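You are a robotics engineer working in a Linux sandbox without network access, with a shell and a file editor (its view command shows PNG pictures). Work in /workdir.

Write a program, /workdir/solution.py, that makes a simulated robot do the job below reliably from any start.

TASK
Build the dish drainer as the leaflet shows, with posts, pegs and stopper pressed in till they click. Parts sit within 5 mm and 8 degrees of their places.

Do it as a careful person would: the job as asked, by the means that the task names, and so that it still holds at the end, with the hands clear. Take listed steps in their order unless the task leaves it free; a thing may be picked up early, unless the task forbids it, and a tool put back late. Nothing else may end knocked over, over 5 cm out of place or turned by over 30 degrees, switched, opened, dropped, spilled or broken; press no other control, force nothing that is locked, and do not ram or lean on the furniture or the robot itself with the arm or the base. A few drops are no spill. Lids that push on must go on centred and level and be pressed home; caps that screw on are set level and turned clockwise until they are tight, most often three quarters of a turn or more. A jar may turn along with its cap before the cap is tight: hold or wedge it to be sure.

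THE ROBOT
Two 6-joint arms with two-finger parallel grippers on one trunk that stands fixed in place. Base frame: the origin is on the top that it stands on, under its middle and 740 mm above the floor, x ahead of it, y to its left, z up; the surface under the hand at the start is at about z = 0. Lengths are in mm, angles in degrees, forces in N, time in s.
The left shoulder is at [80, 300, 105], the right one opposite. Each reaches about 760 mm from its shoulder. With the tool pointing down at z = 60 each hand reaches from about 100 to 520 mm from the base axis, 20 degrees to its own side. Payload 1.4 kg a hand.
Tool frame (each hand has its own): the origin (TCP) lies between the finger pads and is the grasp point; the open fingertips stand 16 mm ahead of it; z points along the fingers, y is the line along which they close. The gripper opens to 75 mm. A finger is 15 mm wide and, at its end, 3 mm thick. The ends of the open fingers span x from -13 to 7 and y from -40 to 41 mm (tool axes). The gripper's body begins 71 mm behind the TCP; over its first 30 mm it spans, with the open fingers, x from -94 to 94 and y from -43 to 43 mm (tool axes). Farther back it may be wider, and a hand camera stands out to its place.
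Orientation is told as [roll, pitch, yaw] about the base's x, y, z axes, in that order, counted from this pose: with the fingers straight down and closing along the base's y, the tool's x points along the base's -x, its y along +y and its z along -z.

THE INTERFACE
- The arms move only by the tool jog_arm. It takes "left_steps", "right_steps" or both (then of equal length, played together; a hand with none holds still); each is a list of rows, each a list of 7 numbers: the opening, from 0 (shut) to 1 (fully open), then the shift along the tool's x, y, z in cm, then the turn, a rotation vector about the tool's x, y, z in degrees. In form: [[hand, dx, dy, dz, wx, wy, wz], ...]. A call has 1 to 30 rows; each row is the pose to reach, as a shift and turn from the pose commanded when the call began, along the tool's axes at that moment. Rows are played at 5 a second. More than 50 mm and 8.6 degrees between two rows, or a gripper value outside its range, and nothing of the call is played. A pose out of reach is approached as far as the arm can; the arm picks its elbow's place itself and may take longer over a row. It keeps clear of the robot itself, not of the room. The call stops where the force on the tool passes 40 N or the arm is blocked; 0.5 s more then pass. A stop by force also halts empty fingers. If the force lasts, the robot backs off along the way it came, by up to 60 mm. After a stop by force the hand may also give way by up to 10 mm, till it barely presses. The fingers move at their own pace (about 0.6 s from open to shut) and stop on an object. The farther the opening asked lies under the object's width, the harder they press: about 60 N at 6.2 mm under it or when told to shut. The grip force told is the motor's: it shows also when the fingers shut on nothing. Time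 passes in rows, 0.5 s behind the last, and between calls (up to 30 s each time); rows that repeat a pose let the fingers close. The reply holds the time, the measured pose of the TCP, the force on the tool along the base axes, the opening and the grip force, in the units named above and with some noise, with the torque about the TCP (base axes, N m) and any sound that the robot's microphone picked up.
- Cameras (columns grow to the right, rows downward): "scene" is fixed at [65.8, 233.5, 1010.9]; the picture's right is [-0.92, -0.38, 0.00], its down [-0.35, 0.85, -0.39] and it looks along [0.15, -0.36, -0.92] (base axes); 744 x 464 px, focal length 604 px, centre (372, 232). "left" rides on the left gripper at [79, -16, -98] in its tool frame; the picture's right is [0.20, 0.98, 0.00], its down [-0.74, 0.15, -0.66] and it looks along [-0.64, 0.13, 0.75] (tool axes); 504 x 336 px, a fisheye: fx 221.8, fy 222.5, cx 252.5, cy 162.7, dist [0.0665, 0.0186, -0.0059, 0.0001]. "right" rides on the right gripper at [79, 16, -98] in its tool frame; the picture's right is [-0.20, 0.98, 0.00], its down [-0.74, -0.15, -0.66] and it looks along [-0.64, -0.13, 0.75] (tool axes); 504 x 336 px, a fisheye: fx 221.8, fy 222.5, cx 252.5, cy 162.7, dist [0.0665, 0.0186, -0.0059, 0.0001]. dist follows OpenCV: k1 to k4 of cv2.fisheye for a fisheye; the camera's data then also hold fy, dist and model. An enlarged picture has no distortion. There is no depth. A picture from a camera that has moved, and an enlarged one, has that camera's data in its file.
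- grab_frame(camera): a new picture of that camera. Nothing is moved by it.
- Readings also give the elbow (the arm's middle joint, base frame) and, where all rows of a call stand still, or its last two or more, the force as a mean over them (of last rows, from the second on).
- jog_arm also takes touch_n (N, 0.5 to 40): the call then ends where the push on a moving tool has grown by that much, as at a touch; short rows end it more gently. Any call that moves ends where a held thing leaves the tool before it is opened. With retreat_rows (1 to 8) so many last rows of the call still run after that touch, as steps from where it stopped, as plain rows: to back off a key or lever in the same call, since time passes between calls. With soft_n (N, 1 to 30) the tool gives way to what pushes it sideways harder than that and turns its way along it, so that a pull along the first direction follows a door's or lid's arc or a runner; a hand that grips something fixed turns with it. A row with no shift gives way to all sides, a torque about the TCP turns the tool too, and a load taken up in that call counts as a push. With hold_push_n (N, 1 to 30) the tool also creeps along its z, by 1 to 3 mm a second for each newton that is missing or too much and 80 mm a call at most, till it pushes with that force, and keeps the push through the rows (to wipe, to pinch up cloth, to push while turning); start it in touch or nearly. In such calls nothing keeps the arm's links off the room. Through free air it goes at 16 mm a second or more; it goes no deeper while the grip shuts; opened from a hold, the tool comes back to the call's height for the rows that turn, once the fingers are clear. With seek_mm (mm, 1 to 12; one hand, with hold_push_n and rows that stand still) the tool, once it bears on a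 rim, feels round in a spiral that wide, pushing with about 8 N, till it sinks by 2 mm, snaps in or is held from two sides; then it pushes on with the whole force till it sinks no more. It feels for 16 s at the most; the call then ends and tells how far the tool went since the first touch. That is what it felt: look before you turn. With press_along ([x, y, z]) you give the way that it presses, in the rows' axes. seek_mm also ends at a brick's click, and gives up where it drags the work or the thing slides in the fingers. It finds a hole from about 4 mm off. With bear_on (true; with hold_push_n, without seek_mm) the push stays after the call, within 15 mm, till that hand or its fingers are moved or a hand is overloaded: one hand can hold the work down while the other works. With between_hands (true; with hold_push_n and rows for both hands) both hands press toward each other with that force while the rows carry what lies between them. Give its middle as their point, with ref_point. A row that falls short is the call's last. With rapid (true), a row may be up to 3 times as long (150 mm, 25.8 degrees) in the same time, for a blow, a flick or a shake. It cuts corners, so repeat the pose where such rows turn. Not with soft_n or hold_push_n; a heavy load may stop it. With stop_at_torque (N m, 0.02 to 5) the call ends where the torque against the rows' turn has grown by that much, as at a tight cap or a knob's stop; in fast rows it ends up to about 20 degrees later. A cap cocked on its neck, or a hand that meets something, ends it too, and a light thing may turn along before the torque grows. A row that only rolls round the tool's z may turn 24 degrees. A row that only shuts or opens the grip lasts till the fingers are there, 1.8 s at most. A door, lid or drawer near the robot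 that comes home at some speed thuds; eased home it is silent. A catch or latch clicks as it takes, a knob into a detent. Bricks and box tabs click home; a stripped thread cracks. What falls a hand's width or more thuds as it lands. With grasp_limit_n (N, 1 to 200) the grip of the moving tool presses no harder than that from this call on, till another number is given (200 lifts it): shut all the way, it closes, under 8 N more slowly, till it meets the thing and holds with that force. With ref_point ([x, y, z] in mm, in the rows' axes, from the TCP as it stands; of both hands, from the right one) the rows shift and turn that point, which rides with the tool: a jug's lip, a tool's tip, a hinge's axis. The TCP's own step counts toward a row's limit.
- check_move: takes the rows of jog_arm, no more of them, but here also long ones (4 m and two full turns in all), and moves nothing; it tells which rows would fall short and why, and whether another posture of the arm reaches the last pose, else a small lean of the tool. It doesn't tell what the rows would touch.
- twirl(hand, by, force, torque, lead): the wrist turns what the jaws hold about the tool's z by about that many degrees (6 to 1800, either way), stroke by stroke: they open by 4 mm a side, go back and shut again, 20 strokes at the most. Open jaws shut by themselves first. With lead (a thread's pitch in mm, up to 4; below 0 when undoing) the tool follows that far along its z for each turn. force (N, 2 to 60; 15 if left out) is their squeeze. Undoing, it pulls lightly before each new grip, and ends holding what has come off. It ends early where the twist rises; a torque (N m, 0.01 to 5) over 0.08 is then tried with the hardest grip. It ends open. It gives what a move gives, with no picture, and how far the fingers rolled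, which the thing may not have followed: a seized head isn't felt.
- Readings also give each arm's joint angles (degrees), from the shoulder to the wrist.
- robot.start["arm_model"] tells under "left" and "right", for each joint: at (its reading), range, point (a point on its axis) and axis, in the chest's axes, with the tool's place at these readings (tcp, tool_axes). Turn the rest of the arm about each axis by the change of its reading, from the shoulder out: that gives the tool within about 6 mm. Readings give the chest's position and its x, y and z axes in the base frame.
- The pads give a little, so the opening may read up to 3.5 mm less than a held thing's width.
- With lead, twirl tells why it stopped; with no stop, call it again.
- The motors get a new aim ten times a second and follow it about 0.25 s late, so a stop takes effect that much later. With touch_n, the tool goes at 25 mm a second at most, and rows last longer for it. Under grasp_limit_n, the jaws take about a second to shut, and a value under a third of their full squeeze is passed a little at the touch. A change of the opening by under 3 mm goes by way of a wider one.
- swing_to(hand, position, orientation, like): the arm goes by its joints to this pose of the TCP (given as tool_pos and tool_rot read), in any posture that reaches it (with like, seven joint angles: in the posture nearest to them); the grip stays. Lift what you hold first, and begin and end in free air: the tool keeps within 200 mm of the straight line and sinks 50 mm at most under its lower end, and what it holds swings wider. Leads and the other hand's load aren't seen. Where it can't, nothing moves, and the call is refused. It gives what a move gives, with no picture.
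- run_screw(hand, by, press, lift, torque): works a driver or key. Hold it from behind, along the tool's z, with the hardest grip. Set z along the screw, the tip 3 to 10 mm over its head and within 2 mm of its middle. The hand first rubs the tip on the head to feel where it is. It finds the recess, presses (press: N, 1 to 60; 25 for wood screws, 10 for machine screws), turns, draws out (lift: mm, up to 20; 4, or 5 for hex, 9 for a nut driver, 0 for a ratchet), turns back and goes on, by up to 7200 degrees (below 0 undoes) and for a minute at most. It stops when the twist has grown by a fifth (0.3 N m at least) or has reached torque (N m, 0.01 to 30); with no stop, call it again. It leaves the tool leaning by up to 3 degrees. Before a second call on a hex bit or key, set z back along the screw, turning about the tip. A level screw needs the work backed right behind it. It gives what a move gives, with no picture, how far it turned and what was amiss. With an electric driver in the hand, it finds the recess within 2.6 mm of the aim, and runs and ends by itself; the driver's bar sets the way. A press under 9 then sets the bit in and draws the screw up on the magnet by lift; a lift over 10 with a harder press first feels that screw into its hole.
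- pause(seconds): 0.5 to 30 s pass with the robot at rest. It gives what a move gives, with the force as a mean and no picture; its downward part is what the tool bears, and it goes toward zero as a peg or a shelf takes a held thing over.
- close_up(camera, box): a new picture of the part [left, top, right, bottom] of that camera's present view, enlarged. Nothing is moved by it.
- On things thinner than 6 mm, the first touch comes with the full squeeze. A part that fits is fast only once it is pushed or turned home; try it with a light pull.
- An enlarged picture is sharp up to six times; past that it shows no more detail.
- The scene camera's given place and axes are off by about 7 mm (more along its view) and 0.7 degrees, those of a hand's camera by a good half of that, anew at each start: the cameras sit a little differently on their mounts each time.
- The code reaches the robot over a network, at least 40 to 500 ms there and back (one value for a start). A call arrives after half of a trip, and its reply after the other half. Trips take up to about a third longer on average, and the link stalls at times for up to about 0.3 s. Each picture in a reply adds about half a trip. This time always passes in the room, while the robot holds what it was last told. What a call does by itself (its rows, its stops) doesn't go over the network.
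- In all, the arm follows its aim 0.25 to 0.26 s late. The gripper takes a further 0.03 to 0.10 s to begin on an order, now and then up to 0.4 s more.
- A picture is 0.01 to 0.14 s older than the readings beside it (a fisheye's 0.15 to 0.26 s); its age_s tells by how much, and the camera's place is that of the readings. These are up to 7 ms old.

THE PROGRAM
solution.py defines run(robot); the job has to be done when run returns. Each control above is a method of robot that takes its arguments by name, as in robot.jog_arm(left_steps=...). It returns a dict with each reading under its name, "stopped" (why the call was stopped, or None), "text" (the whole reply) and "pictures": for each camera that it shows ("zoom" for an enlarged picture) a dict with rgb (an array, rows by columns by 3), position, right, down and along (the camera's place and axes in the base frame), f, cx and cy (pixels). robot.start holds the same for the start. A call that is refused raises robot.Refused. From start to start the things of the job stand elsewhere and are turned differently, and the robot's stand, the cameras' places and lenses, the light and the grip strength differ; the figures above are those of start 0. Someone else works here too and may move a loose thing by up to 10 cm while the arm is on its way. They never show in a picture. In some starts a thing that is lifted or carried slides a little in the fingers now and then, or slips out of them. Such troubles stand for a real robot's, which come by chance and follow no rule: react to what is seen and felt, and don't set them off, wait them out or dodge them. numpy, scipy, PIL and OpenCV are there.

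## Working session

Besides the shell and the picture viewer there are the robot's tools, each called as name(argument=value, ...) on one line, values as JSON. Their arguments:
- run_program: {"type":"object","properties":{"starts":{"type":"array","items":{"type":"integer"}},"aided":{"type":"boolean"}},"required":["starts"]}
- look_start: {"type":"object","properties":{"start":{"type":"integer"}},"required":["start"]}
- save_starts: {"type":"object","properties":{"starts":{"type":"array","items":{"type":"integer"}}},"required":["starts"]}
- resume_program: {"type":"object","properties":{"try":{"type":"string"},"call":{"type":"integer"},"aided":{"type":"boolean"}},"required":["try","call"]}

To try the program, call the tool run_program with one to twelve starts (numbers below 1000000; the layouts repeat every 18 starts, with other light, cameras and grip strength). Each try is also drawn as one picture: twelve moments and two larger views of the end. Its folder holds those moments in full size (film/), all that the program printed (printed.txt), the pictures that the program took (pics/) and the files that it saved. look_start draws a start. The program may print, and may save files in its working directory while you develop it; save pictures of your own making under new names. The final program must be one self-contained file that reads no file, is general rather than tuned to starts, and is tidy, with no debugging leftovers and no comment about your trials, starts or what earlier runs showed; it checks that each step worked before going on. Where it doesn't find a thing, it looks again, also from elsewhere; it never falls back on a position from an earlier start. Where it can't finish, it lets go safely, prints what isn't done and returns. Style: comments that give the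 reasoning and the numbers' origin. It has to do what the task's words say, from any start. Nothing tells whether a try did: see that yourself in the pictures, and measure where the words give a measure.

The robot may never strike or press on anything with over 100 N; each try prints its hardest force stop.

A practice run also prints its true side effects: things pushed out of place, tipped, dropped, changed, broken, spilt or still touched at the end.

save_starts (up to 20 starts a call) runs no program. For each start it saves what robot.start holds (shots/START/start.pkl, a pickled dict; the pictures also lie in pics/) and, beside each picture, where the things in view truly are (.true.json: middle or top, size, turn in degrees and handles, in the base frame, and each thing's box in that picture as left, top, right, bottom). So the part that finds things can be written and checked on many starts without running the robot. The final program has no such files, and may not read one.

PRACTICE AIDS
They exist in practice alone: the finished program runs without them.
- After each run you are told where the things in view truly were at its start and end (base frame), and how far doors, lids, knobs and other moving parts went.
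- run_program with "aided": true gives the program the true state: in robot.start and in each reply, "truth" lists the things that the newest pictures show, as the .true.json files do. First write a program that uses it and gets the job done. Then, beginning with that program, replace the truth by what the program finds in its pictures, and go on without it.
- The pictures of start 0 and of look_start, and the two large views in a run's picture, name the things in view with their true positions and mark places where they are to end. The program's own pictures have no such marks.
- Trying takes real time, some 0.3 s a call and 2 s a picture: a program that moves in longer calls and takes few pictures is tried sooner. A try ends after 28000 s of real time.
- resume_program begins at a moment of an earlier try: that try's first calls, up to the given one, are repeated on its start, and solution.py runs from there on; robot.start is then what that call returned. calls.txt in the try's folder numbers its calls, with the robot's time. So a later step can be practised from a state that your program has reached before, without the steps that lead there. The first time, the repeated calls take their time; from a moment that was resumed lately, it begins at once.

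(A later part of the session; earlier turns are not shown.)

```bash
cd /workdir && cat src/d_arm.py
```

```text
# ---------------------------------------------------------------- the arms' build
# Lengths and limits follow from robot.start["arm_model"]. The six angles (base, shoulder, elbow,
# wrist pitch, wrist roll, spin) are counted from the pose in which all links point straight up.

BASES = {'left': np.array([60.0, 300, 0]), 'right': np.array([60.0, -300, 0])}
SHOULDER_AT, UPPER, FORE, WRIST = (20.0, 0.0, 105.0), 264.0, 252.3, 73.7
TOOL_AT = np.array([44.0, 0.0, 166.3])
CHAIN = [((0, 0, 0), 2), (SHOULDER_AT, 1), ((0, 0, UPPER), 1), ((0, 0, FORE), 1), ((0, 0, WRIST), 0), ((0, 0, 0), 2)]
JOINT_LOW = np.radians([-148, -88, 12, -74, -88, -118])   # the elbow stays short of straight
JOINT_HIGH = np.radians([148, 118, 161, 101.8, 88, 118])


def links(base, q):
    """Frames of the six joints and of the tool, for one set of angles or a stack of them."""
    T, frames = pose(base), []
    for k, (step, axis) in enumerate(CHAIN):
        turn = np.tile(pose(step), q.shape[:-1] + (1, 1))
        i, j = (axis + 1) % 3, (axis + 2) % 3
        turn[..., i, i] = turn[..., j, j] = np.cos(q[..., k])
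        turn[..., j, i] = np.sin(q[..., k])
        turn[..., i, j] = -turn[..., j, i]
        T = T @ turn
        frames.append(T)
    return frames + [T @ pose(TOOL_AT)]


def angles(base, T):
    """The angles that put the tool at T (or a stack of poses). Out of reach, the elbow's is 0."""
    R = T[..., :3, :3]
    W = T[..., :3, 3] - R @ TOOL_AT - base
    heading = np.arctan2(W[..., 1], W[..., 0])
    c, s = np.cos(heading)[..., None], np.sin(heading)[..., None]
    ahead, side = c * R[..., 0, :] + s * R[..., 1, :], c * R[..., 1, :] - s * R[..., 0, :]
    pitch = np.arctan2(ahead[..., 2], R[..., 2, 2]) % (2 * np.pi)
    r = np.hypot(W[..., 0], W[..., 1]) - WRIST * np.sin(pitch) - SHOULDER_AT[0]
    z = W[..., 2] - WRIST * np.cos(pitch) - SHOULDER_AT[2]
    elbow = np.arccos(np.clip((r * r + z * z - UPPER ** 2 - FORE ** 2) / (2 * UPPER * FORE), -1, 1))
    shoulder = np.arctan2(r, z) - np.arctan2(FORE * np.sin(elbow), UPPER + FORE * np.cos(elbow))
    return np.stack([heading, shoulder, elbow, pitch - shoulder - elbow,
                     -np.arcsin(np.clip(side[..., 2], -1, 1)), np.arctan2(side[..., 0], side[..., 1])], -1)


def leeway(q):
    """Degrees to the nearest joint limit."""
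    return np.degrees(np.minimum(q - JOINT_LOW, JOINT_HIGH - q).min(-1))


def lifted(base, q, height, joint=1):
    """The posture with the hand about that much higher by one joint alone. The shoulder can do that from anywhere."""
    frames = links(base, q)
    return q - np.eye(6)[joint] * height / np.linalg.norm((frames[6] - frames[joint])[:2, 3])


def finger_balls(opening):
    """The fingers as balls (x, y, z, radius) in the tool's frame; they slant back and thicken upward."""
    balls = []
    for z in (14, 9, 3, -4, -12, -21, -32, -44, -57):
        back, front, thick = (np.interp(z, (-58, -12, 16), v) for v in ((-59, -29, -5), (6, 10, 6), (29, 8, 3.5)))
        r = thick / 2
        for x in np.linspace(back + r, front - r, max(int((front - back) / max(1.3 * thick, 5)), 2) + 1):
            balls += [(x, side * (opening / 2 + r), z, r) for side in (1, -1)]
    return np.array(balls)


def palm_balls(opening, side):
    """The gripper's body with its slides, the stick and the camera, and the motor behind them."""
    wide = max(43.0, opening / 2 + 42) - 14
    return np.array([(x, y, -86, 18) for x in (-76, -44, -10) for y in np.linspace(-wide, wide, 5)]
                    + [(x, -side * 16, -108, 15) for x in (10, 35, 60)] + [(84, -side * 16, -102, 24)]
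                    + [(-44, 0, z, 38) for z in (-118, -155)])


# Balls along the links, each in the frame of the joint that carries it.
LINK_BALLS = {1: [(0, 0, z, 42) for z in (40, 85, 130, 175, 220)],
              2: [(0, 0, 0, 52), (-45, 0, 45, 50)] + [(-50 + 10 * k, 0, 95 + 38 * k, 40) for k in range(4)],
              3: [(0, 0, 0, 44), (-45, 0, 25, 35), (-40, 0, 74, 38), (-72, 0, 74, 34)]}


def carried(T, balls):
    """Balls given in the frame T, or in each of a stack of frames."""
    balls = np.asarray(balls, float)
    centres = balls[:, :3] @ np.swapaxes(T[..., :3, :3], -1, -2) + T[..., None, :3, 3]
    return np.concatenate([centres, np.broadcast_to(balls[:, 3:], centres.shape[:-1] + (1,))], -1)


def part_balls(kind):
    balls = []
    for T, half, r in SOLIDS[kind]:
        axes = [np.linspace(-h, h, int(2 * h / max(2 * r, 20)) + 2) if h > 0 else [0] for h in half]
        balls += [(*p, r) for p in apply(T, np.stack(np.meshgrid(*axes), -1).reshape(-1, 3))]
    return np.array(balls)


# The arms' feet with their plates, and the mast between them.
FEET = {name: [slab(b + [0, 0, 3], (36, 100, 3)), slab(b + [0, 0, 35], (40, 40, 35), 10),
               rod(b + [0, 0, 70], b + [0, 0, 100], 52)] for name, b in BASES.items()}
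MAST = [rod((0, 0, 0), (0, 0, 30), 52), rod((0, 0, 60), (0, 0, 90), 36), rod((0, 0, 90), (-155, 0, 550), 24),
        slab((-130, 0, 650), (80, 80, 80), 40)]
```

```bash
cd /workdir && cat src/g_plan.py
```

```text
# ---------------------------------------------------------------- planning

FAR = 40.0    # gaps wider than this don't matter
HOVER = 14.0  # a part arrives this far above its hole
# A rail is let go a little above its seat, since the fingertips reach almost to its underside.
EARLY = {'long rail': 1.0, 'short rail': 4.5}


def solid_gaps(balls, solids):
    gaps = np.full(len(balls), FAR)
    for T, half, r in solids:
        d = np.abs((balls[:, :3] - T[:3, 3]) @ T[:3, :3]) - half
        gaps = np.minimum(gaps, np.linalg.norm(np.maximum(d, 0), axis=1) + np.minimum(d.max(1), 0) - r - balls[:, 3])
    return gaps


def placed(kind, T):
    return [(T @ S, half, r) for S, half, r in SOLIDS[kind]]


def hidden(world, point, eyes, but):
    """Which of these cameras have a known thing in their line of sight to the point."""
    line = (point + unit(eyes - point)[:, None] * np.arange(15, 150, 5)[:, None]).reshape(-1, 3)
    solids = [solid for t in world.known() if t is not but and gap(t.pose(), pose(point))[0] < 200
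              for solid in placed(t.kind, t.pose())]
    return solid_gaps(np.c_[line, np.zeros(len(line))], solids).reshape(len(eyes), -1).min(1) < 4


class Room:
    """All that one arm has to keep clear of, as groups of solids."""

    def __init__(self, world, arm, but=(), other_arm=True):
        self.arm = arm
        things = [t for t in world.known() if t not in but and t.parent is not arm]
        other = world.other(arm)
        groups = [placed(t.kind, t.pose()) for t in things]
        groups += [MAST, FEET[other.name]]
        if other_arm:
            groups.append([slab(b[:3], [b[3] + 15] * 3, b[3] + 15) for b in other.bulk(other.true_angles(), False)])
        else:  # wherever it is sent, its upper arm stands about here
            groups.append([rod(other.base + [0, 0, 100], other.base + [0, 0, 400], 125)])
        if world.jars:  # the jars, and beyond them the rest of that kit with its leaflet
            edge = min(jar[1] for jar in world.jars)
            groups += [placed('jar', flat(x, y)) for x, y, _ in world.jars]
            groups.append([slab((420, edge + 330, 0), (280, 300, 140)), slab((640, edge + 300, 0), (110, 300, 270))])
        if not world.leaflet.known:  # its foot is nowhere nearer than 480
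            groups += [placed('leaflet', flat(480, y)) for y in (-400, 0, 400)]
        a, b = world.wall or np.array([(0, -440, 0), (1, -440, 0)])  # if unseen, as near as the arm's foot allows
        groups.append([slab(a - (0, 95, 0), (900, 100, 2000), 0, rz(math.degrees(math.atan2(*(b - a)[1::-1]))))])
        groups.append([slab((780, 0, 0), (100, 2000, 2000))])  # the back wall, nowhere nearer than 680
        self.groups = groups
        self.bounds = []
        for solids in groups:
            reach = np.array([[T[:3, 3] + s * (np.abs(T[:3, :3]) @ half + r) for s in (-1, 1)] for T, half, r in solids])
            self.bounds.append((reach[:, 0].min(0) - FAR, reach[:, 1].max(0) + FAR))

    def gaps(self, q, opening, load=None):
        """For each posture: the gap to each group, to the arm's own foot and upper arm, and to the table."""
        hand, limbs = self.arm.balls(q, opening)
        frames = links(self.arm.base, q)
        if load is not None:
            hand = np.concatenate([hand, carried(frames[6], load)], 1)
        balls = np.concatenate([hand, limbs], 1).reshape(-1, 4)
        low, high = (balls[:, :3] - balls[:, 3:]).T, (balls[:, :3] + balls[:, 3:]).T
        columns = []
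        for solids, (lo, hi) in zip(self.groups, self.bounds):
            near = np.flatnonzero((low[2] < hi[2]) & (high[0] > lo[0]) & (low[0] < hi[0]) & (high[1] > lo[1]) & (low[1] < hi[1]))
            gaps = np.full(len(balls), FAR)
            if len(near):
                gaps[near] = solid_gaps(balls[near], solids)
            columns.append(gaps.reshape(len(q), -1).min(1))
        columns.append(solid_gaps(hand.reshape(-1, 4), FEET[self.arm.name]).reshape(len(q), -1).min(1))
        up = (hand[..., :3] - frames[1][:, None, :3, 3]) @ frames[1][:, :3, :3]
        up[..., 2] -= np.clip(up[..., 2], 0, UPPER)
        columns.append((np.linalg.norm(up, axis=-1) - hand[..., 3] - 51).min(1))  # with the margin that the robot keeps
        # Fingertips may graze the table; the big parts stay well above it.
        columns.append((balls[:, 2] - balls[:, 3] + np.where(balls[:, 3] < 15, 1.5, -6)).reshape(len(q), -1).min(1))
        return np.minimum(np.stack(columns, 1), FAR)

    def leeway(self, q):
        return leeway(q - self.arm.belief.x[self.arm.own[:6]])

    def way_up(self, q, height, opening):
        """Postures that raise the hand by that height: plumb, by the shoulder or by the elbow, whichever keeps clearest."""
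        base, rises = self.arm.base, np.linspace(0, height, int(height / 15) + 2)[1:]
        ways = [np.array([lifted(base, q, rise, joint) for rise in rises]) for joint in (1, 2)]
        ways.append(angles(base, np.array([raised(links(base, q)[6], rise) for rise in rises])))
        return min(ways, key=lambda way: (np.maximum(20 - self.gaps(way, opening, self.arm.load()), 0) ** 2).sum()
                   + 1e5 * (self.leeway(way).min() < min(self.leeway(q), 3) - 1))

    def detours(self, start, goal):
        """Via points to try: none; up to one level and across; and ever wilder ones by chance."""
        base, rng, tries = self.arm.base, np.random.default_rng(0), [[]]
        ends = [(q, links(base, q)[6]) for q in (start, goal)]
        for level in np.arange(min(T[2, 3] for _, T in ends) + 15, 330, 15):
            rises = [(q, T, level - T[2, 3]) for q, T in ends if level > T[2, 3] + 5]
            swung = [lifted(base, q, rise) for q, _, rise in rises]
            plumb = [angles(base, raised(T, rise)) for _, T, rise in rises]
            tries += [[a if self.leeway(a) > 3 else b for a, b in zip(plumb, swung)], swung]
        for k in range(400):  # raising the shoulder or the elbow lifts the hand
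            size = math.radians(3 + k / 8)
            lifts = [-size * rng.uniform([0, -0.3, -0.5, 0, 0, 0], [0, 1.3, 1.3, 0, 0, 0])
                     + size * rng.normal(size=6) * [0.2, 0, 0, 0.4, 0.3, 0.5] * (k % 2) for _ in range(2)]
            shares = rng.uniform(0, 0.3, 2) * (k % 3 == 0)
            tries.append([start + shares[0] * (goal - start) + lifts[0], goal + shares[1] * (start - goal) + lifts[1]])
        return [np.array([start, *[np.clip(v, JOINT_LOW + 0.1, JOINT_HIGH - 0.1) for v in vias], goal]) for vias in tries]

    def route(self, start, goal, opening, load):
        """A free way from start to goal, as legs of joint angles with the gap at each; None if there is none."""
        base, ends = self.arm.base, np.array([start, goal])
        end_gaps = self.gaps(ends, opening, load).min(1)
        if end_gaps[1] < -4:
            log('  route blocked', np.round(self.gaps(ends, opening, load)[1]))  # dbg
            return None
        end_points, least = links(base, ends)[6][:, :3, 3], min(end_gaps.min() - 1.5, 6)

        def leg(a, b, step):
            q = np.linspace(a, b, int(sweep(base, a, b) / step) + 2)
            return q, self.gaps(q, opening, load).min(1)

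        def lack(q, gaps):
            """The mm missing to a gap of 22. Near an end that is itself tight, it is enough for the gap to grow."""
            away = np.linalg.norm(links(base, q)[6][:, None, :3, 3] - end_points, axis=-1)
            return max((np.minimum((end_gaps + 0.12 * away).min(1) - 1.5, 22) - gaps).max(), 0) + 100 * (gaps.min() < least)

        def effort(stops):
            """What a way's height and winding are worth in such mm. A part is carried low, as it may fall."""
            return links(base, stops)[6][:, 2, 3].max() / (15 if len(load) else 50) + np.abs(np.diff(stops, axis=0)).sum()

        best = np.inf, None
        for cost, stops in sorted([(effort(stops), stops) for stops in self.detours(start, goal)], key=lambda way: way[0]):
            if cost >= best[0]:
                break
            worst = 0.0
            for step in (14, 5):  # coarsely first, which rules most ways out
                legs = []
                for a, b in zip(stops, stops[1:]):
                    if cost + worst < best[0]:
                        legs.append(leg(a, b, step))
                        worst = max(worst, lack(*legs[-1]))
            if cost + worst < best[0]:
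                best = cost + worst, legs
        log('  route', len(best[1]), round(max(lack(*l) for l in best[1]), 1), round(min(g.min() for _, g in best[1]), 1), end_gaps, end_points[:, 2], round(max(links(base, q)[6][:, 2, 3].max() for q, _ in best[1])), len(load) > 0)  # dbg
        return best[1] if min(gaps.min() for _, gaps in best[1]) >= least else None


def sweep(base, a, b):
    """About how far, in mm, the hand's parts travel from posture a to b."""
    T = links(base, np.linspace(a, b, 4))[6]
    shift = np.linalg.norm(np.diff(T[:, :3, 3], axis=0), axis=1).sum()
    return max(shift, 160 * np.abs(b - a).max())


class Grasp:
    """The tool's pose in the part's frame, the part's width there, and how much less it is liked."""

    def __init__(self, kind, G, width, cost, spare=6.0):
        self.kind, self.G, self.width, self.cost = kind, G, width, cost
        self.opening = min(width + 2 * spare, 75.0)

    def moved(self, G):
        return Grasp(self.kind, G, self.width, self.cost, (self.opening - self.width) / 2)

    @cached_property
    def back(self):
        """How far back along its axis the open hand is clear of the part by more than it may be off."""
        balls = finger_balls(self.opening)
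        balls = np.vstack([balls, balls * [1, 0, 1, 1]])
        return next((d for d in range(30, 90, 6)
                     if solid_gaps(carried(self.G @ pose((0, 0, -d)), balls), SOLIDS[self.kind]).min() > 10), 90)

    @cached_property
    def balls(self):
        """The hand, open and shut, in the part's frame. Its big parts get a margin."""
        palm = palm_balls(self.opening, 0) + [0, 0, 0, 10]
        return carried(self.G, np.vstack([finger_balls(self.opening), finger_balls(self.width), palm]))


def rail_grasps(kind, step, leans, width, height, turn):
    """Across a rail that is that wide and high as it lies, with the fingertips 3 mm short of the table."""
    hole, found = TIPS[kind][0, 0], []
    for x in np.linspace(4 - hole, hole - 4, int(2 * hole / step) + 1):
        for lean in leans:
            z = 3 + 16 * math.cos(math.radians(lean)) + 6 * abs(math.sin(math.radians(lean))) - height / 2
            # Near the middle, an error in the hand's turn counts least; the camera sees 80 mm to its side.
            cost = (lean / 30) ** 2 + (x / 75) ** 2 + 0.7 * soft(x + hole, 70, 100) + abs(turn) / 30
            found.append(Grasp(kind, pose((x, 0, RAIL / 2), rx(turn)) @ tool_pose((0, 0, z), 0, lean), width, cost, 4.0))
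    return found


def upright_grasps(kind):
    found = []
    if kind in PLUGGED:
        # Height, width there, and a cost: high grips guide the plug less well and are for tight places.
        spots = {'post': [(44, 16, 0)], 'peg': [(50, 15.7, 0), (68, 15, 0.3), (86, 14.5, 0.8)],
                 'stopper': [(38, 15.6, 0), (42, 15.6, 2), (46, 15.6, 5)]}[kind]
        found = [Grasp(kind, tool_pose((0, 0, height), 0, lean), width, cost + ((lean - 12) / 18) ** 2, 4 if cost > 1 else 6)
                 for height, width, cost in spots for lean in (-20, -10, 0, 5, 10, 20, 28, 35, 42, 50)]
    elif kind == 'hoop':  # across the top bar, about which the hand may also roll
        for y, z, rolls in ((0, 74, (0, 15, -15, 30, -30, 42, -42)), (-30, 69, (0,)), (30, 69, (0,))):
            found += [Grasp(kind, pose((0, y, z), ry(roll)) @ tool_pose((0, 0, 0), 90, lean), 10,
                            ((lean - 5) / 25) ** 2 + (roll / 25) ** 2 + abs(y) / 30, 4.5)
                      for roll in rolls for lean in (-30, -15, 0, 10, 20, 30, 40)]
    elif kind == 'cup':  # round the whole cup, or pinching one wall
        for yaw, half in ((0, 27), (90, 23)):
            for lean in (-30, -15, 0, 12, 24, 35, 45):
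                cost = ((lean - 8) / 25) ** 2
                found.append(Grasp(kind, tool_pose((0, 0, 74), yaw, lean), 2 * half, cost))
                found += [Grasp(kind, flat(0, 0, yaw) @ tool_pose((0, s * (half - 1.5), 79), 0, lean), 2.5, cost + 1.5, 7)
                          for s in (1, -1)]
    else:
        found = rail_grasps(kind, 14, (-30, -15, 0, 12, 24, 35, 45), 18, RAIL, 0)
    return found


def lying_grasps(kind):
    """Grasps for a part that has toppled. The other hand then has to take it over."""
    if kind in RAILS:
        return [g for turn in (90, -90) for g in rail_grasps(kind, 39, (-25, 0, 25), RAIL, 18, turn)]
    # Where on the part, the hand's heading, the width there, and how high that spot lies above the table.
    spots = {'stopper': [((0, 0, 4), 0, 10, 11), ((0, 0, 30), 0, 15.6, 8)],
             'post': [((0, 0, z), 0, width, 8) for z, width in ((5, 10), (24, 16), (43, 16), (72, 8.2))],
             'peg': [((0, 0, z), 0, width, 7.5) for z, width in ((24, 16.7), (55, 15.5), (88, 14.4))],
             'hoop': [((0, y, z), 0, 10, 5.5) for y in (LEG, -LEG) for z in (25, 45)],
             'cup': [((0, 0, z), yaw, width, 20) for z in (18, 50) for yaw, width in ((0, 51), (90, 43))]}[kind]
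    found = []
    for at, yaw, width, height in spots:
        for slant in (-30, -15, 0, 15, 30):
            reach = min((height - 1 - 6 * abs(math.sin(math.radians(slant)))) / math.cos(math.radians(slant)), 16)
            found += [Grasp(kind, tool_pose(at, yaw, side * (90 + slant)) @ pose((0, 0, reach - 16)), width,
                            3 + (slant / 25) ** 2, 5) for side in (1, -1)]
    if kind == 'hoop':
        found += [Grasp(kind, pose((0, 0, 75.5), ry(roll)) @ tool_pose((0, 0, 12.5), 90, lean), 10, 3.5, 5)
                  for roll in (90, -90) for lean in (-15, 0, 15)]
    upside_down = {'cup': [(8, 0, 50), (8, 90, 42)], 'stopper': [(-5, 0, 10)]}  # height on the part, heading, width
    found += [Grasp(kind, tool_pose((0, 0, z), yaw, 180 + slant), width, 3 + (slant / 25) ** 2)
              for z, yaw, width in upside_down.get(kind, []) for slant in (-30, -15, 0, 15, 30)]
    return found


@cache
def grasps(kind):
    return upright_grasps(kind) + lying_grasps(kind)


def spins(kind, step):
    """The turns after which a part looks the same."""
    return np.array([flat(0, 0, a) for a in np.arange(0, 360, step if kind in PLUGGED else 180)])


def crowding(gaps, ease):
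    """A cost for gaps under 10 mm. The last column is the table, which fingertips may come close to."""
    blocked = (gaps.min(1) < 0.5 - ease) | (gaps[:, -1] < -2.5)
    eased = gaps + np.eye(gaps.shape[1])[-1] * 7
    return np.where(blocked, np.inf, 6 * (np.maximum(1 - eased / 10, 0) ** 2).sum(1))


def rate(world, arm, part, T, options, lift, ease=0.0):
    """For each grasp: the cost of handling the part at pose T, and the best of its spins.

    All shapes have a few mm of margin; `ease` gives up that much of it, and some of the joints' leeway.
    """
    turns, bold = spins(part.kind, 7.5 if ease else 15), min(ease, 3)
    room = Room(world, arm, [part], other_arm=False)
    costs = np.full((len(options), len(turns)), np.inf)
    own = placed(part.kind, T)
    for k, grasp in enumerate(options):
        at, balls = T @ turns @ grasp.G, carried(T @ turns, grasp.balls[grasp.balls[:, 3] < 12])
        ok = np.flatnonzero((at[:, 2, 2] < -0.55) & ((balls[..., 2] - balls[..., 3]).min(1) > -1 - bold))
        if not len(ok):
            continue
        steps = [at @ pose((0, 0, -share * grasp.back)) for share in (0, 0.5, 1)] + [raised(at, lift / 2), raised(at, lift)]
        q = angles(arm.base, np.array(steps))
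        room_left = room.leeway(q).min(0)
        ok = ok[room_left[ok] > 4 - bold]
        if not len(ok):
            continue
        cost = 3 * soft(room_left[ok], 18, 4) ** 2 + ((q[0, ok, 4:] / [0.8, 1.6]) ** 2).sum(1)
        empty = q[:3, ok].reshape(-1, 6)
        itself = solid_gaps(arm.balls(empty, grasp.opening)[0].reshape(-1, 4), own).reshape(3, len(ok), -1).min((0, 2))
        gaps = np.vstack([room.gaps(empty, grasp.opening), room.gaps(q[3:, ok].reshape(-1, 6), grasp.width)])
        cost += crowding(gaps.reshape(5, len(ok), -1).min(0), ease)
        if part.kind in PLUGGED:  # the hand's camera should see the plug
            cost += 4 * hidden(world, T[:3, 3] + (0, 0, lift - 5), (steps[-1][ok] @ arm.camera.local)[:, :3, 3], part)
        costs[k, ok] = np.where(itself > 1 - bold, cost, np.inf)
    return costs.min(1), turns[costs.argmin(1)]


def lift_of(part):
    """How far a part has to rise to be clear of its hole, or of what it rests on."""
    return 12 + (DEPTH[part.kind] if part.parent or part.astray else 10)


def rate_putting(world, arm, part, seat, options, ease=0.0):
    early = EARLY.get(part.kind, 0.0)
    return rate(world, arm, part, raised(world.tray.pose() @ seat, early), options, DEPTH[part.kind] + HOVER - early, ease)


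def ball_gap(A, B):
    return (cdist(A[:, :3], B[:, :3]) - A[:, 3:] - B[:, 3]).min()


def sharing(first, second):
    """For each spin of the second grasp: the cost of having both hands on the part."""
    gaps = np.array([ball_gap(first.balls, B) for B in carried(spins(first.kind, 45), second.balls)])
    return np.where(gaps > 1, 10 + 8 * soft(gaps, 14, 0) ** 2, np.inf)


@cache
def sharing_table(kind):
    options = grasps(kind)
    table = np.full((len(options),) * 2, np.inf)
    for i, j in zip(*np.triu_indices(len(options), 1)):
        table[i, j] = table[j, i] = sharing(options[i], options[j]).min()
    return table


def onward(world, arm, part, seat, handovers, ease):
    """For each grasp in this arm: the cost of getting the part into its seat with up to so many handovers."""
    options = grasps(part.kind)
    costs = rate_putting(world, arm, part, seat, options, ease)[0]
    if handovers:
        later = onward(world, world.other(arm), part, seat, handovers - 1, ease)
        costs = np.minimum(costs, (sharing_table(part.kind) + later).min(1))
    return costs + [grasp.cost for grasp in options]


class Plan:
    """One arm takes a part; `spin` turns the part's frame to the grasp's. In a handover, the giver has a posture too."""

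    def __init__(self, cost, part, arm, grasp, spin, giving=None):
        self.cost, self.part, self.arm, self.grasp, self.spin, self.giving = cost, part, arm, grasp, spin, giving
        self.back = grasp.back if giving is None else grasp.back + 25

    def at(self, short=0.0):
        """The tool's pose at the grasp, or that far short of it."""
        return self.part.pose() @ self.spin @ self.grasp.G @ pose((0, 0, -short))

    def opening(self, world):
        """The opening that leaves the fingers as far from the part as from its neighbours, up to 9 mm."""
        if self.giving is not None:
            return self.grasp.opening
        room = Room(world, self.arm, [self.part], other_arm=False)
        q = angles(self.arm.base, np.array([self.at(share * self.back) for share in (0, 0.5, 1)]))
        options = np.minimum(np.linspace(self.grasp.opening, self.grasp.width + 18, 6), 75)
        return float(max(options, key=lambda wide: min((wide - self.grasp.width) / 2, room.gaps(q, wide)[:, :-1].min() - 2)))

    def pinches_more(self, world):
        """Whether the fingertips would also shut on something beside the part, such as a wall of the tray."""
        half = self.opening(world) / 2
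        between = carried(self.at(), [(0, y, 13, 0.5) for y in np.linspace(-half, half, 40)])
        return any(solid_gaps(between, placed(t.kind, t.pose())).min() < 0 for t in world.known() if t is not self.part)


def plan_picking(world, part, seat, handovers, ease, tried):
    """The cheapest way over both arms and all grasps to pick up a part for that seat, or None.

    `tried` counts how often each arm and grasp has been planned for that seat; repeats cost more.
    """
    plans, options = [], grasps(part.kind)
    for arm in world.arms.values():
        total, turns = rate(world, arm, part, part.pose(), options, lift_of(part), ease)
        if np.isfinite(total).any():
            total += onward(world, arm, part, seat, handovers, ease) + [1.5 * tried.count((arm, g)) for g in options]
            plans += [Plan(float(total[k]), part, arm, options[k], turns[k]) for k in np.flatnonzero(np.isfinite(total))]
    return next((plan for plan in sorted(plans, key=lambda plan: plan.cost) if not plan.pinches_more(world)), None)


def meeting_place(world, giver, held, grasp, spin):
    """A plan for the other arm to take the giver's part with that grasp, somewhere in the air; or None."""
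    taker, part, n = world.other(giver), giver.held, 6000
    rng = np.random.default_rng(0)
    T = np.tile(np.eye(4), (n, 1, 1))
    T[:, :3, :3], T[:, :3, 3] = Rotation.random(n, rng).as_matrix(), rng.uniform((220, -120, 150), (380, 120, 300), (n, 3))
    back = pose((0, 0, -grasp.back - 25))
    moves = [(arm, angles(arm.base, np.array([T @ G, T @ G @ back])), Room(world, arm, [part], False))
             for arm, G in ((giver, held.G), (taker, spin @ grasp.G))]
    room_left = np.min([room.leeway(q).min(0) for _, q, room in moves], 0)
    # Low and near the robot, a part that falls does least harm.
    cost = 3 * soft(room_left, 45, 8) ** 2 + T[:, 2, 3] / 150 + T[:, 0, 3] / 150
    for k in np.argsort(np.where(room_left > 8, cost, np.inf))[:min(80, (room_left > 8).sum())]:
        giving, (taking, waiting) = moves[0][1][0, k], moves[1][1][:, k]
        if (all(room.gaps(q[:, k], 60, arm.load()).min() > 25 for arm, q, room in moves)
                and ball_gap(np.vstack(taker.balls(waiting, grasp.opening)), giver.bulk(giving, False)) > 19
                and ball_gap(taker.balls(taking, grasp.opening)[1], giver.bulk(giving)) > 25
                and ball_gap(giver.balls(giving, held.opening)[1], taker.bulk(taking)) > 25):
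            return Plan(float(cost[k]), part, taker, grasp, spin, giving)
    return None


def plan_handover(world, giver, held, seat):
    """How the other arm takes over the giver's part so that it gets nearer to its seat, or None."""
    part = giver.held
    options, turns = grasps(part.kind), spins(part.kind, 45)
    shared = np.array([sharing(held, grasp) for grasp in options])
    for ease in (0.0, 3.0):
        total = shared + onward(world, world.other(giver), part, seat, 1, ease)[:, None]
        for k in np.argsort(total, axis=None)[:min(30, np.isfinite(total).sum())]:
            plan = meeting_place(world, giver, held, options[k // len(turns)], turns[k % len(turns)])
            if plan:
                return plan
    return None


def plan_unloading(world, arm, standing):
    """A tool pose that brings the held part down to just above an empty piece of the table, or None.

    With `standing` the part is upright there; else it comes down as it is held.
    """
    spots = GRID[::10, ::10].reshape(-1, 2)
    spots = spots[(spots[:, 0] > 110) & (spots[:, 1] < world.left_edge() - 70) & (np.linalg.norm(spots - arm.base[:2], axis=1) < 520)]
    facing = np.array([flat(*p, math.degrees(math.atan2(*(p - arm.base[:2])[::-1]))) for p in spots])
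    if standing:
        holds = [flat(0, 0, turn) @ inv(arm.held.relative()) for turn in range(0, 360, 20)]
    else:
        holds = [tool_pose((0, 0, 0), turn, lean) for lean in (0, 20) for turn in range(-90, 91, 30)]
    balls, room, best = np.vstack([arm.load(), finger_balls(arm.opening)]), Room(world, arm, other_arm=False), (-9, None)
    for hold in holds:
        down = carried(hold, balls)
        T = facing @ raised(hold, 1.5 - (down[:, 2] - down[:, 3]).min())
        q = angles(arm.base, np.array([T, raised(T, 50)]))
        ok = np.flatnonzero(room.leeway(q).min(0) > 8)
        if len(ok):
            gaps = room.gaps(q[:, ok].reshape(-1, 6), arm.opening + 14, arm.load()).reshape(2, len(ok), -1).min(0)
            gaps = np.where(gaps[:, -1] > 1, gaps[:, :-1].min(1), 0)
            # Roomy, at a handy reach, and towards the middle, where both arms get at it.
            merit = (gaps - np.abs(spots[ok, 1]) / 100 - np.abs(np.linalg.norm(spots[ok] - arm.base[:2], axis=1) - 340) / 15
                     - 3 * (q[0, ok, 4:] ** 2).sum(1))
            merit[gaps < 4] = -np.inf
            best = max(best, (merit.max(), T[ok[merit.argmax()]]), key=lambda option: option[0])
    return best[1]


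def vantage(world, arm, point, seed, distance, unlike=None):
    """A posture from which the hand's camera has the point in plain view, with its cost; or None.

    It looks past the other arm if that one is at work, and from another side than a camera at `unlike`.
    """
    rng, n = np.random.default_rng(seed), 5000
    other = world.other(arm)
    slant, far = np.radians(rng.uniform(0, 65 if other.held else 50, n)), distance * rng.uniform(0.75, 1.3, n)
    looks = Rotation.from_euler('ZYZ', np.c_[rng.uniform(0, 2 * np.pi, n), np.pi - slant,
                                             rng.uniform(0, 2 * np.pi, n)]).as_matrix()
    C = np.tile(np.eye(4), (n, 1, 1))
    C[:, :3, 3] = point - looks[:, :, 2] * far[:, None]
    C[:, :3, :3] = looks @ rx(-19)  # the clear part of the picture lies 19 degrees above its middle
    T = C @ inv(arm.camera.local)
    q = angles(arm.base, T)
    room = Room(world, arm, other_arm=bool(other.held))
    cost = ((slant / 0.45) ** 2 + ((far / distance - 1) / 0.25) ** 2 + ((q[:, 4:] / [0.7, 2.0]) ** 2).sum(1)
            + 0.4 * np.abs(q - arm.q).max(1) + 4 * soft(-arm.side * T[:, 1, 3], 0, 150) + rng.uniform(0, 0.5, n))
    if unlike is not None:
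        cost += 8 * soft(looks[:, :, 2] @ unit(point - unlike), 0.6, 0.95)
    # At 150 mm the fingers pass over all that may stand unseen on the table.
    ok = np.flatnonzero((room.leeway(q) > 6) & (T[:, 2, 3] > 150) & (T[:, 0, 3] < 480))
    if other.held:
        balls = np.vstack(other.balls(other.true_angles(), other.opening))
        along = np.maximum((point - balls[:, :3]) @ looks[ok, :, 2].T, 0)
        aside = np.sqrt(np.maximum(((point - balls[:, :3]) ** 2).sum(1)[:, None] - along ** 2, 0))
        ok = ok[(aside - balls[:, 3:] > 6 + 0.08 * along).all(0)]
    if unlike is not None and len(ok):
        cost[ok] += 12 * hidden(world, point, C[ok, :3, 3], other.held)
    ok = ok[np.argsort(cost[ok])[:150]]
    if len(ok):
        ok = ok[room.gaps(q[ok], 75).min(1) > 25]
    return (float(cost[ok[0]]), q[ok[0]]) if len(ok) else None


def arm_gap(a, qa, b, qb):
    """The least gap between arm a in each of its postures and arm b in any of its own."""
    return np.array([ball_gap(A, b.bulk(qb).reshape(-1, 4)) for A in a.bulk(qa)])


def parking(world, arm, heading, postures):
    """A high, drawn-in posture near that heading which leaves the other arm room for its postures."""
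    q = np.radians([[h, shoulder, elbow, 92, 0, 0] for h in range(-90, 91, 10) for shoulder, elbow in ((-14, 92), (-45, 90))])
    want = 0.5 * (arm.q[0] + 0.3 * arm.side) if heading is None else math.radians(heading)
    gaps = Room(world, arm, other_arm=False).gaps(q, 75, arm.load()).min(1)
    cost = np.abs(q[:, 0] - want) - 0.3 * q[:, 1] + 10 * soft(gaps, 35, 0) ** 2 + 100 * (gaps < 8)
    return q[(cost + 10 * soft(arm_gap(arm, q, world.other(arm), postures), 120, 0) ** 2).argmin()]
```

```bash
cd /workdir && cat src/j_job.py
```

```text
# ---------------------------------------------------------------- setting a part in

class Insertion:
    """Brings the part that a hand holds over its seat, aims by eye, and lowers it."""

    def __init__(self, job, hand, seat):
        self.job, self.hand, self.seat = job, hand, seat
        self.arm, self.part, self.tray = hand.arm, hand.arm.held, job.world.tray
        self.kind, self.depth = self.part.kind, DEPTH[self.part.kind]
        self.helper = None  # the other hand, once its camera watches too
        self.clicks = hand.clicks

    def clicked(self):
        return self.hand.clicks > self.clicks

    def at(self, height):
        """The tool's pose with the part that high above its seat."""
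        return raised(self.tray.pose() @ self.seat, height) @ inv(self.part.relative())

    def misses(self):
        """Where each of the part's feet or holes is, seen from its place."""
        return apply(inv(self.tray.pose() @ self.seat) @ self.part.pose(), TIPS[self.kind]) - TIPS[self.kind]

    def height(self):
        return self.misses()[:, 2].max()

    def doubt(self):
        """By how many mm the sideways misses are unsure."""
        belief, tray, part = self.job.world.belief, self.tray, self.part
        _, J = belief.slope(lambda x: inv(tray.pose(x)) @ part.pose(x), np.union1d(tray.own, part.unknowns()), belief.x)
        return max(math.sqrt(np.trace(moved_to(J @ belief.P @ J.T, pose(-tip))[:2, :2])) for tip in TIPS[self.kind])

    def watched(self):
        """The points for a second camera: a part's foot, or a rail's ends, the one far from its own camera first."""
        tips = apply(self.part.pose(), TIPS[self.kind])
        if self.kind not in RAILS:
            return [tips.mean(0)]
        return sorted(tips, key=lambda tip: -np.linalg.norm(tip - self.arm.camera.pose()[:3, 3]))

    def hover(self):
        hand = self.hand
        hand.grasp = hand.grasp.moved(inv(self.part.relative()))
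        costs, turns = rate_putting(self.job.world, self.arm, self.part, self.seat, [hand.grasp], ease=3.0)
        log(' put cost', costs)  # dbg
        if not np.isfinite(costs[0]):
            raise Trouble('no room to set in the ' + self.kind)
        self.seat = self.seat @ turns[0]
        self.job.draw_near(hand, lambda: self.at(self.depth + HOVER), self.tray)

    def measure(self, shot, load=True, close=False):
        """Measures the tray and, with `load`, the held part."""
        job, tray, part = self.job, self.tray, self.part
        pins = [post for post in job.world.all('post') if post.home and self.kind in RAILS]
        own = shot.arm is self.arm
        fit = job.observe(shot, tray, None if close else STRAYED, pins, 0.4 if own else 0.5)
        if own and fit.denies():
            tray.lose()
            raise Trouble('the tray has been moved')
        if load and own:
            job.observe(shot, part, in_hand(SLID, part), least=0.4)
        elif load and not job.observe(shot, part, least=0.55).shows(0.55) and self.kind not in RAILS:
            job.observe(shot, part, in_hand(SLID, part), least=0.7)  # its own camera sees it edge-on and may have erred
        show(job, shot)  # dbg

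    def measure_above(self):
        """A rail's ends stick out from under the hand, so the scene camera's close-ups can show them."""
        scene = self.job.look('scene')
        for point in self.watched():
            if scene.shows(point + ring(14, 0, 8)).mean() > 0.6:
                self.measure(self.job.zoom(scene, point, 60), close=True)
        log(' above', np.round(self.misses(), 1).tolist(), round(self.doubt(), 2))  # dbg

    def measure_aside(self):
        """One camera is unsure along its line of sight; the other hand's looks across that line."""
        job, other, point = self.job, self.job.other(self.hand), self.watched()[0]
        if self.helper:
            shot = job.look(other.name)
        else:
            own = self.arm.camera.pose()[:3, 3]
            shot = job.view(point, 280.0, [other], own) or job.view(point, 420.0, [other], own)
        if shot:
            self.helper = other
            job.correct(shot)
            if self.kind in RAILS:
                self.measure(shot)
            self.measure(job.zoom(shot, point, 55), close=True)
        log(' aside', np.round(self.misses(), 1).tolist(), round(self.doubt(), 2), bool(shot))  # dbg

    def aim(self):
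        """Comes down to just over the rim till the camera finds it well within the catch; tells whether it may go in."""
        for turn in range(4):
            # A rail's far end may hang lower than it seems and drag on its pin, so each try stays higher.
            clear = self.depth + 4 + (2 + 2 * turn) * (self.kind in RAILS)
            self.hand.approach(self.at(clear + HOVER - 4), self.at(clear))
            log(' aim ', np.round(self.misses(), 1).tolist())  # dbg
            if self.hand.force()[2] > 12:  # it touches already, so it hangs lower in the fingers than it seemed
                log(' touches', self.hand.force())  # dbg
                self.part.loosen(in_hand(SLID, self.part))
                return False
            # So near the dark hole, the part's own outline is misleading.
            self.measure(self.job.look(self.hand.name), load=False)
            log(' tips', np.round(self.misses(), 1).tolist(), round(self.doubt(), 2))  # dbg
            miss = np.linalg.norm(self.misses()[:, :2], axis=1).max() / CATCH[self.kind]
            if miss < 0.6 + 0.1 * turn:
                break
        return miss < 2

    def press(self, feel):
        """Pushes a plug, a hoop or a cup in; tells whether it is home."""
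        hand, plugged = self.hand, self.kind in PLUGGED

        def home():
            return self.clicked() if plugged else self.height() < 4

        def on_rim():
            return not home() and self.height() > 9

        hand.sink(self.height() - (self.depth - 3))
        log(' sunk', np.round(self.misses(), 1).tolist(), hand.force())  # dbg
        hand.push(5, 9)  # lightly at first: a hard push on the rim bends the wrist aside and drags the tray
        log(' pushed', np.round(self.misses(), 1).tolist(), hand.force(), home())  # dbg
        if self.kind == 'cup' and not home():  # it hangs on a corner; a wider search would twist it in the fingers
            hand.push(6, 10, seek_mm=2)
            log(' sought', np.round(self.misses(), 1).tolist(), hand.force(), home())  # dbg
        elif feel and on_rim():
            hand.push(8, 10, seek_mm=5)
            log(' sought', np.round(self.misses(), 1).tolist(), hand.force(), home())  # dbg
        for force in (20, 28, 30) if plugged else (8, 12):
            if not home() and not on_rim():
                hand.push(force, 5)
        return home()

    def thread(self):
        """Lowers a rail onto its two pins; tells whether both went in.

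        An end that rests on its pin makes too little force to be felt, so the cameras check.
        """
        self.hand.sink(self.misses()[:, 2].mean() - (self.depth - 12))
        self.arm.set_slack([0.3, 0.3, 0.3, 1.2, 1.2, 1.0])
        self.measure(self.job.look(self.hand.name))
        self.measure_above()
        if self.helper:
            self.measure(self.job.look(self.helper.name))
        misses = self.misses()
        log(' half', np.round(misses, 1).tolist(), self.hand.force())  # dbg
        self.arm.set_slack(Arm.SLACK)
        entered = misses[:, 2].max() < self.depth - 6 and np.abs(misses[:, :2]).max() < 5
        if entered and misses[:, 2].min() > EARLY[self.kind] + 1:
            self.hand.sink(misses[:, 2].min() - EARLY[self.kind])
        return entered

    def back_out(self):
        """Lifts the part for another try; tells whether it came free. A plug that doesn't is fast, click or no click."""
        self.hand.anchor()
        height = self.depth + HOVER - min(self.misses()[:, 2].min(), self.depth - 6)
        return self.job.lift(self.hand, height, doubtful=self.kind in PLUGGED and self.height() < 6)

    def release(self):
        job, hand, part = self.job, self.hand, self.part
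        back = hand.grasp.moved(inv(part.relative())).back
        proven = self.kind in PLUGGED and self.clicked()
        hand.let_go()
        part.put(self.tray, self.seat, CLICKED if self.kind in PLUGGED else IN_HOLE[self.kind])
        part.home = True
        if self.kind not in RAILS:
            hand.anchor()
        hand.line(self.arm.pose() @ pose((0, 0, -back)), rest=0 if proven else 4)
        self.tray.loosen(NUDGED)
        if not proven:
            shot = job.look(hand.name)
            job.observe(shot, self.tray, STRAYED, least=0.4)
            job.verify(shot, part)
            show(job, shot)  # dbg

    def run(self):
        hand, part = self.hand, self.part
        self.hover()
        for attempt in range(4):
            self.tray.loosen(NUDGED)
            part.loosen(in_hand(0.3 * GRIPPED, part))
            self.measure(self.job.look(hand.name))
            log(' tips', np.round(self.misses(), 1).tolist(), round(self.doubt(), 2))  # dbg
            if self.kind in RAILS:
                self.measure_above()
            if attempt or self.doubt() > max(0.6 * CATCH[self.kind], 0.95):
                self.measure_aside()
            shift, turn = gap(hand.grasp.G, inv(part.relative()))
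            if shift > 8 or turn > 6:  # it has slid, so the hand needs another posture
                self.hover()
                self.measure(self.job.look(hand.name), load=False)
            home = self.aim() and (self.thread() if self.kind in RAILS else self.press(feel=attempt > 0))
            log(' in', np.round(self.misses(), 1).tolist(), hand.force(), home)  # dbg
            if home or not self.back_out():
                return self.release()
        raise Trouble('the %s does not go in' % self.kind)


# ---------------------------------------------------------------- the job

class Job(Lookout):
    def loaded(self):
        return next((hand for hand in self.hands.values() if hand.arm.held), None)

    def verify(self, shot, part):
        if self.observe(shot, part, least=0.4).denies():
            part.lose()
            raise Trouble('the %s is not in its seat' % part.kind)

    def lift(self, hand, height, doubtful, rest=4):
        """Raises the held part; tells whether it came free. If the tray comes along, both are set down again."""
        there, tray = hand.arm.pose(), self.world.tray
        hand.line(raised(there, height), rest=4 if doubtful else rest)
        if doubtful and self.observe_loose(self.look(hand.name), tray, 0.4).denies():
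            log(' STUCK')  # dbg
            hand.line(there, rest=0)
            tray.loosen(3 * NUDGED)
            return False
        return True

    def sight(self, hand, part):
        """Measures a part that stands in front of the hand, and what it stands in."""
        shot, board = self.look(hand.name), part.parent
        if isinstance(board, Arm):
            self.correct(shot)
            part.loosen(spread(2.5, 1.0))  # the two arms' errors don't cancel
            self.observe(shot, part, spread(7, 4))
            if part.kind == 'stopper':  # too little of it shows beside the giver's fingers
                shot = self.zoom(shot, part.middle(part.pose()), 45)
                self.observe(shot, part)
            show(self, shot)  # dbg
            return
        if board:
            board.loosen(NUDGED)
            if self.observe_loose(shot, board, 0.4).denies():
                board.lose()
                raise Trouble('the %s has been moved' % board.kind)
            fit = self.observe(shot, part)
        else:
            self.correct(shot, but=part)
            part.loosen(level(NUDGED, part.pose()))
            fit = self.observe_loose(shot, part)
        self.review(shot, [part, board], 300)
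        show(self, shot)  # dbg
        if not fit.shows():
            part.lose()
        if self.missing():
            raise Trouble('not where it was: ' + ', '.join(t.kind for t in self.missing()))

    def take(self, plan):
        """Picks a part up, or takes it over from the other hand."""
        part, grasp, arm, back, at = plan.part, plan.grasp, plan.arm, plan.back, plan.at
        hand, giver, opening = self.hands[arm.name], self.loaded(), plan.opening(self.world)
        log('PLAN', part.kind, arm.name, round(plan.cost, 1), grasp.G[:3, 3], grasp.G[:3, 2], part.pose()[:3, 3], part.pose()[:3, 2], round(opening - grasp.width), 'HANDOVER' if giver else '')  # dbg
        if giver:
            self.go(giver, plan.giving)
            shot = self.look(giver.name)
            self.correct(shot)
            self.observe(shot, part, in_hand(SLID, part), least=0.4)
            show(self, shot)  # dbg
        hand.fingers(opening)
        self.draw_near(hand, lambda: at(back), part)
        for _ in range(3):
            self.sight(hand, part)
            log(' pre', twist(arm.pose(), at(back)) * [1, 1, 1, 57, 57, 57])  # dbg
            shift, turn = gap(arm.pose(), at(back))
            if shift < 7 and turn < 3:
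                break
            hand.line(at(back))
        for turn in range(3):
            hand.approach(at(back - 2), at(), 3.5)  # slowly, since the joints trail their aims unequally
            off = twist(arm.pose(), at())
            log(' at', off * [1, 1, 1, 57, 57, 57], hand.force())  # dbg
            if np.abs(off[:3] / [2.5 if part.kind in PLUGGED else 4.5, 1.8, 2.0]).max() < 1 + 0.3 * turn:
                break
        height, on_tray = lift_of(part), part.astray and (np.abs((inv(self.world.tray.pose()) @ part.pose())[:2, 3]) < 170).all()
        hand.fingers(0.0)
        off = twist(arm.pose(), at())
        log(' shut', arm.opening, off * [1, 1, 1, 57, 57, 57], hand.force())  # dbg
        if not max(grasp.width - 5, 0.6) < arm.opening < grasp.width + 3:  # the pads give by up to 3.5 mm
            hand.fingers(max(opening, min(arm.opening + 8, 75)))
            hand.line(at(back), rest=0)
            if not giver:
                part.lose()
            raise Trouble('the fingers missed the ' + part.kind)
        # The pads centre and square what they grip; only a hoop can swing round its tube.
        held = nudged(np.eye(4), off * [1, 0, 1, part.kind == 'hoop', 1, 0]) @ inv(grasp.G)
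        part.put(arm, held, 0.0)
        part.loosen(in_hand(GRIPPED + 0.15 * SLID * bool(giver or part.astray), part))
        arm.held, hand.grasp = part, grasp
        if giver:
            giver.let_go()
            giver.line(giver.arm.pose() @ pose((0, 0, -giver.grasp.back - 20)), rest=0)
        elif not self.lift(hand, height, on_tray, rest=0):
            hand.let_go()
            part.lose()
            raise Trouble('the %s is caught in the tray' % part.kind)

    def choose(self, kind, seat, tried):
        """A plan for one of the parts of that kind: a stray one first, else the first of a row."""
        world = self.world
        parts = [p for p in world.all(kind) if p.known and not p.home]
        loose = [p for p in parts if p.parent in (None, world.tray)]
        if world.occupant(world.tray, seat):  # it has to come out and be pressed in properly
            parts = loose = [world.occupant(world.tray, seat)]
        rows = [([p], 0, 0.0) for p in parts if p not in loose]
        for group, handovers, ease in [(loose, 0, 0.0), (loose, 2, 0.0), *rows, (parts, 2, 0.0), (parts, 2, 3.0), (parts, 2, 7.0)]:
            plans = [plan_picking(world, p, seat, handovers, ease, tried) for p in group]
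            if any(plans):
                plan = min(filter(None, plans), key=lambda option: option.cost)
                tried.append((plan.arm, plan.grasp))
                return plan
        raise DeadEnd('no way to take the ' + kind)

    def regrasp(self, seat, tried):
        """Stands the held part on the table or passes it from hand to hand, till it is held so that it can be set in."""
        stood = False
        for _ in range(4):
            hand = self.loaded()
            arm, part = hand.arm, hand.arm.held
            held = hand.grasp.moved(inv(part.relative()))
            if np.isfinite(rate_putting(self.world, arm, part, seat, [held], ease=3.0)[0][0]):
                return
            if not stood and self.set_down(standing=True):
                stood, plan = True, self.choose(part.kind, seat, tried)
            else:
                plan = plan_handover(self.world, arm, held, seat)
            if plan is None:
                raise Trouble('no way to hand over the ' + part.kind)
            self.take(plan)

    def set_down(self, standing):
        """Leaves the held part on an empty piece of the table; tells whether there was a way to."""
        hand = self.loaded()
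        arm, part = hand.arm, hand.arm.held
        if standing and part.kind not in STEADY or plan_unloading(self.world, arm, standing) is None:
            return False
        shot = self.look(hand.name)
        self.observe(shot, part, in_hand(SLID, part), least=0.4)
        T = plan_unloading(self.world, arm, standing)
        if T is None:
            return False
        log('SET DOWN', standing, T[:3, 3], T[:3, 2])  # dbg
        self.go(hand, angles(arm.base, raised(T, 50)))
        self.correct(self.look(hand.name))
        hand.approach(raised(T, 25), T)
        there, back = part.pose(), hand.grasp.moved(inv(part.relative())).back
        hand.let_go()
        if standing:
            part.put(None, flat(*there[:2, 3], yaw_of(there)), 4 * NUDGED)
        else:
            part.lose()
        hand.line(arm.pose() @ pose((0, 0, -back)), rest=0)
        return True

    def unload(self):
        if self.loaded() and not (self.set_down(standing=True) or self.set_down(standing=False)):
            raise Trouble('no room to put down the ' + self.loaded().arm.held.kind)

    def mount(self, kind, seat):
        """Gets a part of that kind into that seat, and starts over from what it sees whenever a step fails."""
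        tried, troubles, failures = [], [], 0  # failures counts those with the part in the hand
        for attempt in range(7):
            try:
                if attempt:
                    for hand in self.hands.values():
                        hand.withdraw()
                if failures >= 2:
                    self.unload()
                shot = self.look('scene')
                self.review(shot)
                show(self, shot)  # dbg
                if self.missing():
                    for hand in self.hands.values():
                        hand.rise(190)
                    self.look_round(self.overview())
                if self.loaded() and self.loaded().arm.held.kind != kind:
                    self.unload()
                    continue
                if self.world.done(seat) or not self.world.tray.known:
                    return
                if not self.loaded():
                    self.take(self.choose(kind, seat, tried))
                self.regrasp(seat, tried)
                return Insertion(self, self.loaded(), seat).run()
            except Trouble as why:
                print('%s: %s' % (kind, why))
                log('TROUBLE', why); mark(self, 'trouble')  # dbg
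                failures = failures + 1 if self.loaded() else 0
                troubles.append(str(why))
                if isinstance(why, DeadEnd) or troubles.count(str(why)) == 4:
                    return

    def inspect(self):
        """Looks whether the parts that sit loosely are still in their seats; in case of doubt, also from another side."""
        world, eye = self.world, None
        doubted = [part for part in world.standing_in(world.tray) if part.kind not in PLUGGED]
        for _ in range(2):
            shot = self.view(apply(world.tray.pose(), (0, 0, 50)), 340.0, unlike=eye)
            if not shot or not self.observe_loose(shot, world.tray, 0.4).shows(0.4):
                return
            fits = [self.observe(shot, part, least=0.4) for part in doubted]
            show(self, shot)  # dbg
            doubted = [part for part, fit in zip(doubted, fits) if (fit.denies() if eye is None else not fit.shows(0.4))]
            if not doubted:
                return
            eye = shot.pose()[:3, 3]
        for part in doubted:
            part.lose()

    def open_seats(self):
        return [(kind, seat) for kind, seat in SEATS if not self.world.done(seat)]

    def build(self):
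        """The leaflet's steps in their order; then once more for what the inspection finds amiss."""
        carriers = {'long rail': ['post'], 'short rail': ['post', 'long rail']}
        for _ in range(2):
            for thing in self.world.things:
                thing.given_up &= thing is self.world.leaflet
            for kind, seat in self.open_seats():
                if self.world.tray.given_up:
                    raise Trouble('there is no tray')
                if not any(other in carriers.get(kind, []) for other, _ in self.open_seats()):
                    self.mount(kind, seat)
                    mark(self, 'done %d %s' % ([s is seat or gap(s, seat)[0] < 1 for _, s in SEATS].index(True), kind))  # dbg
            if self.world.tray.known:
                self.inspect()
            if not self.open_seats():
                break

    def finish(self):
        """Leaves the hands empty, drawn in and well above the work."""
        if self.loaded():
            self.loaded().withdraw()
            self.unload()
        for hand in self.hands.values():
            hand.rise(190)
        for hand in self.hands.values():
            self.park(hand, 10 * hand.arm.side)


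def run(robot):
    job = Job(robot)
    for step in (job.survey, job.build, job.finish):
        try:
            step()
        except Trouble as why:
            print('Stopped:', why)
    undone = [kind for kind, _ in job.open_seats()]
    print('Not mounted: ' + ', '.join(undone) if undone else 'The dish drainer is built.')
```

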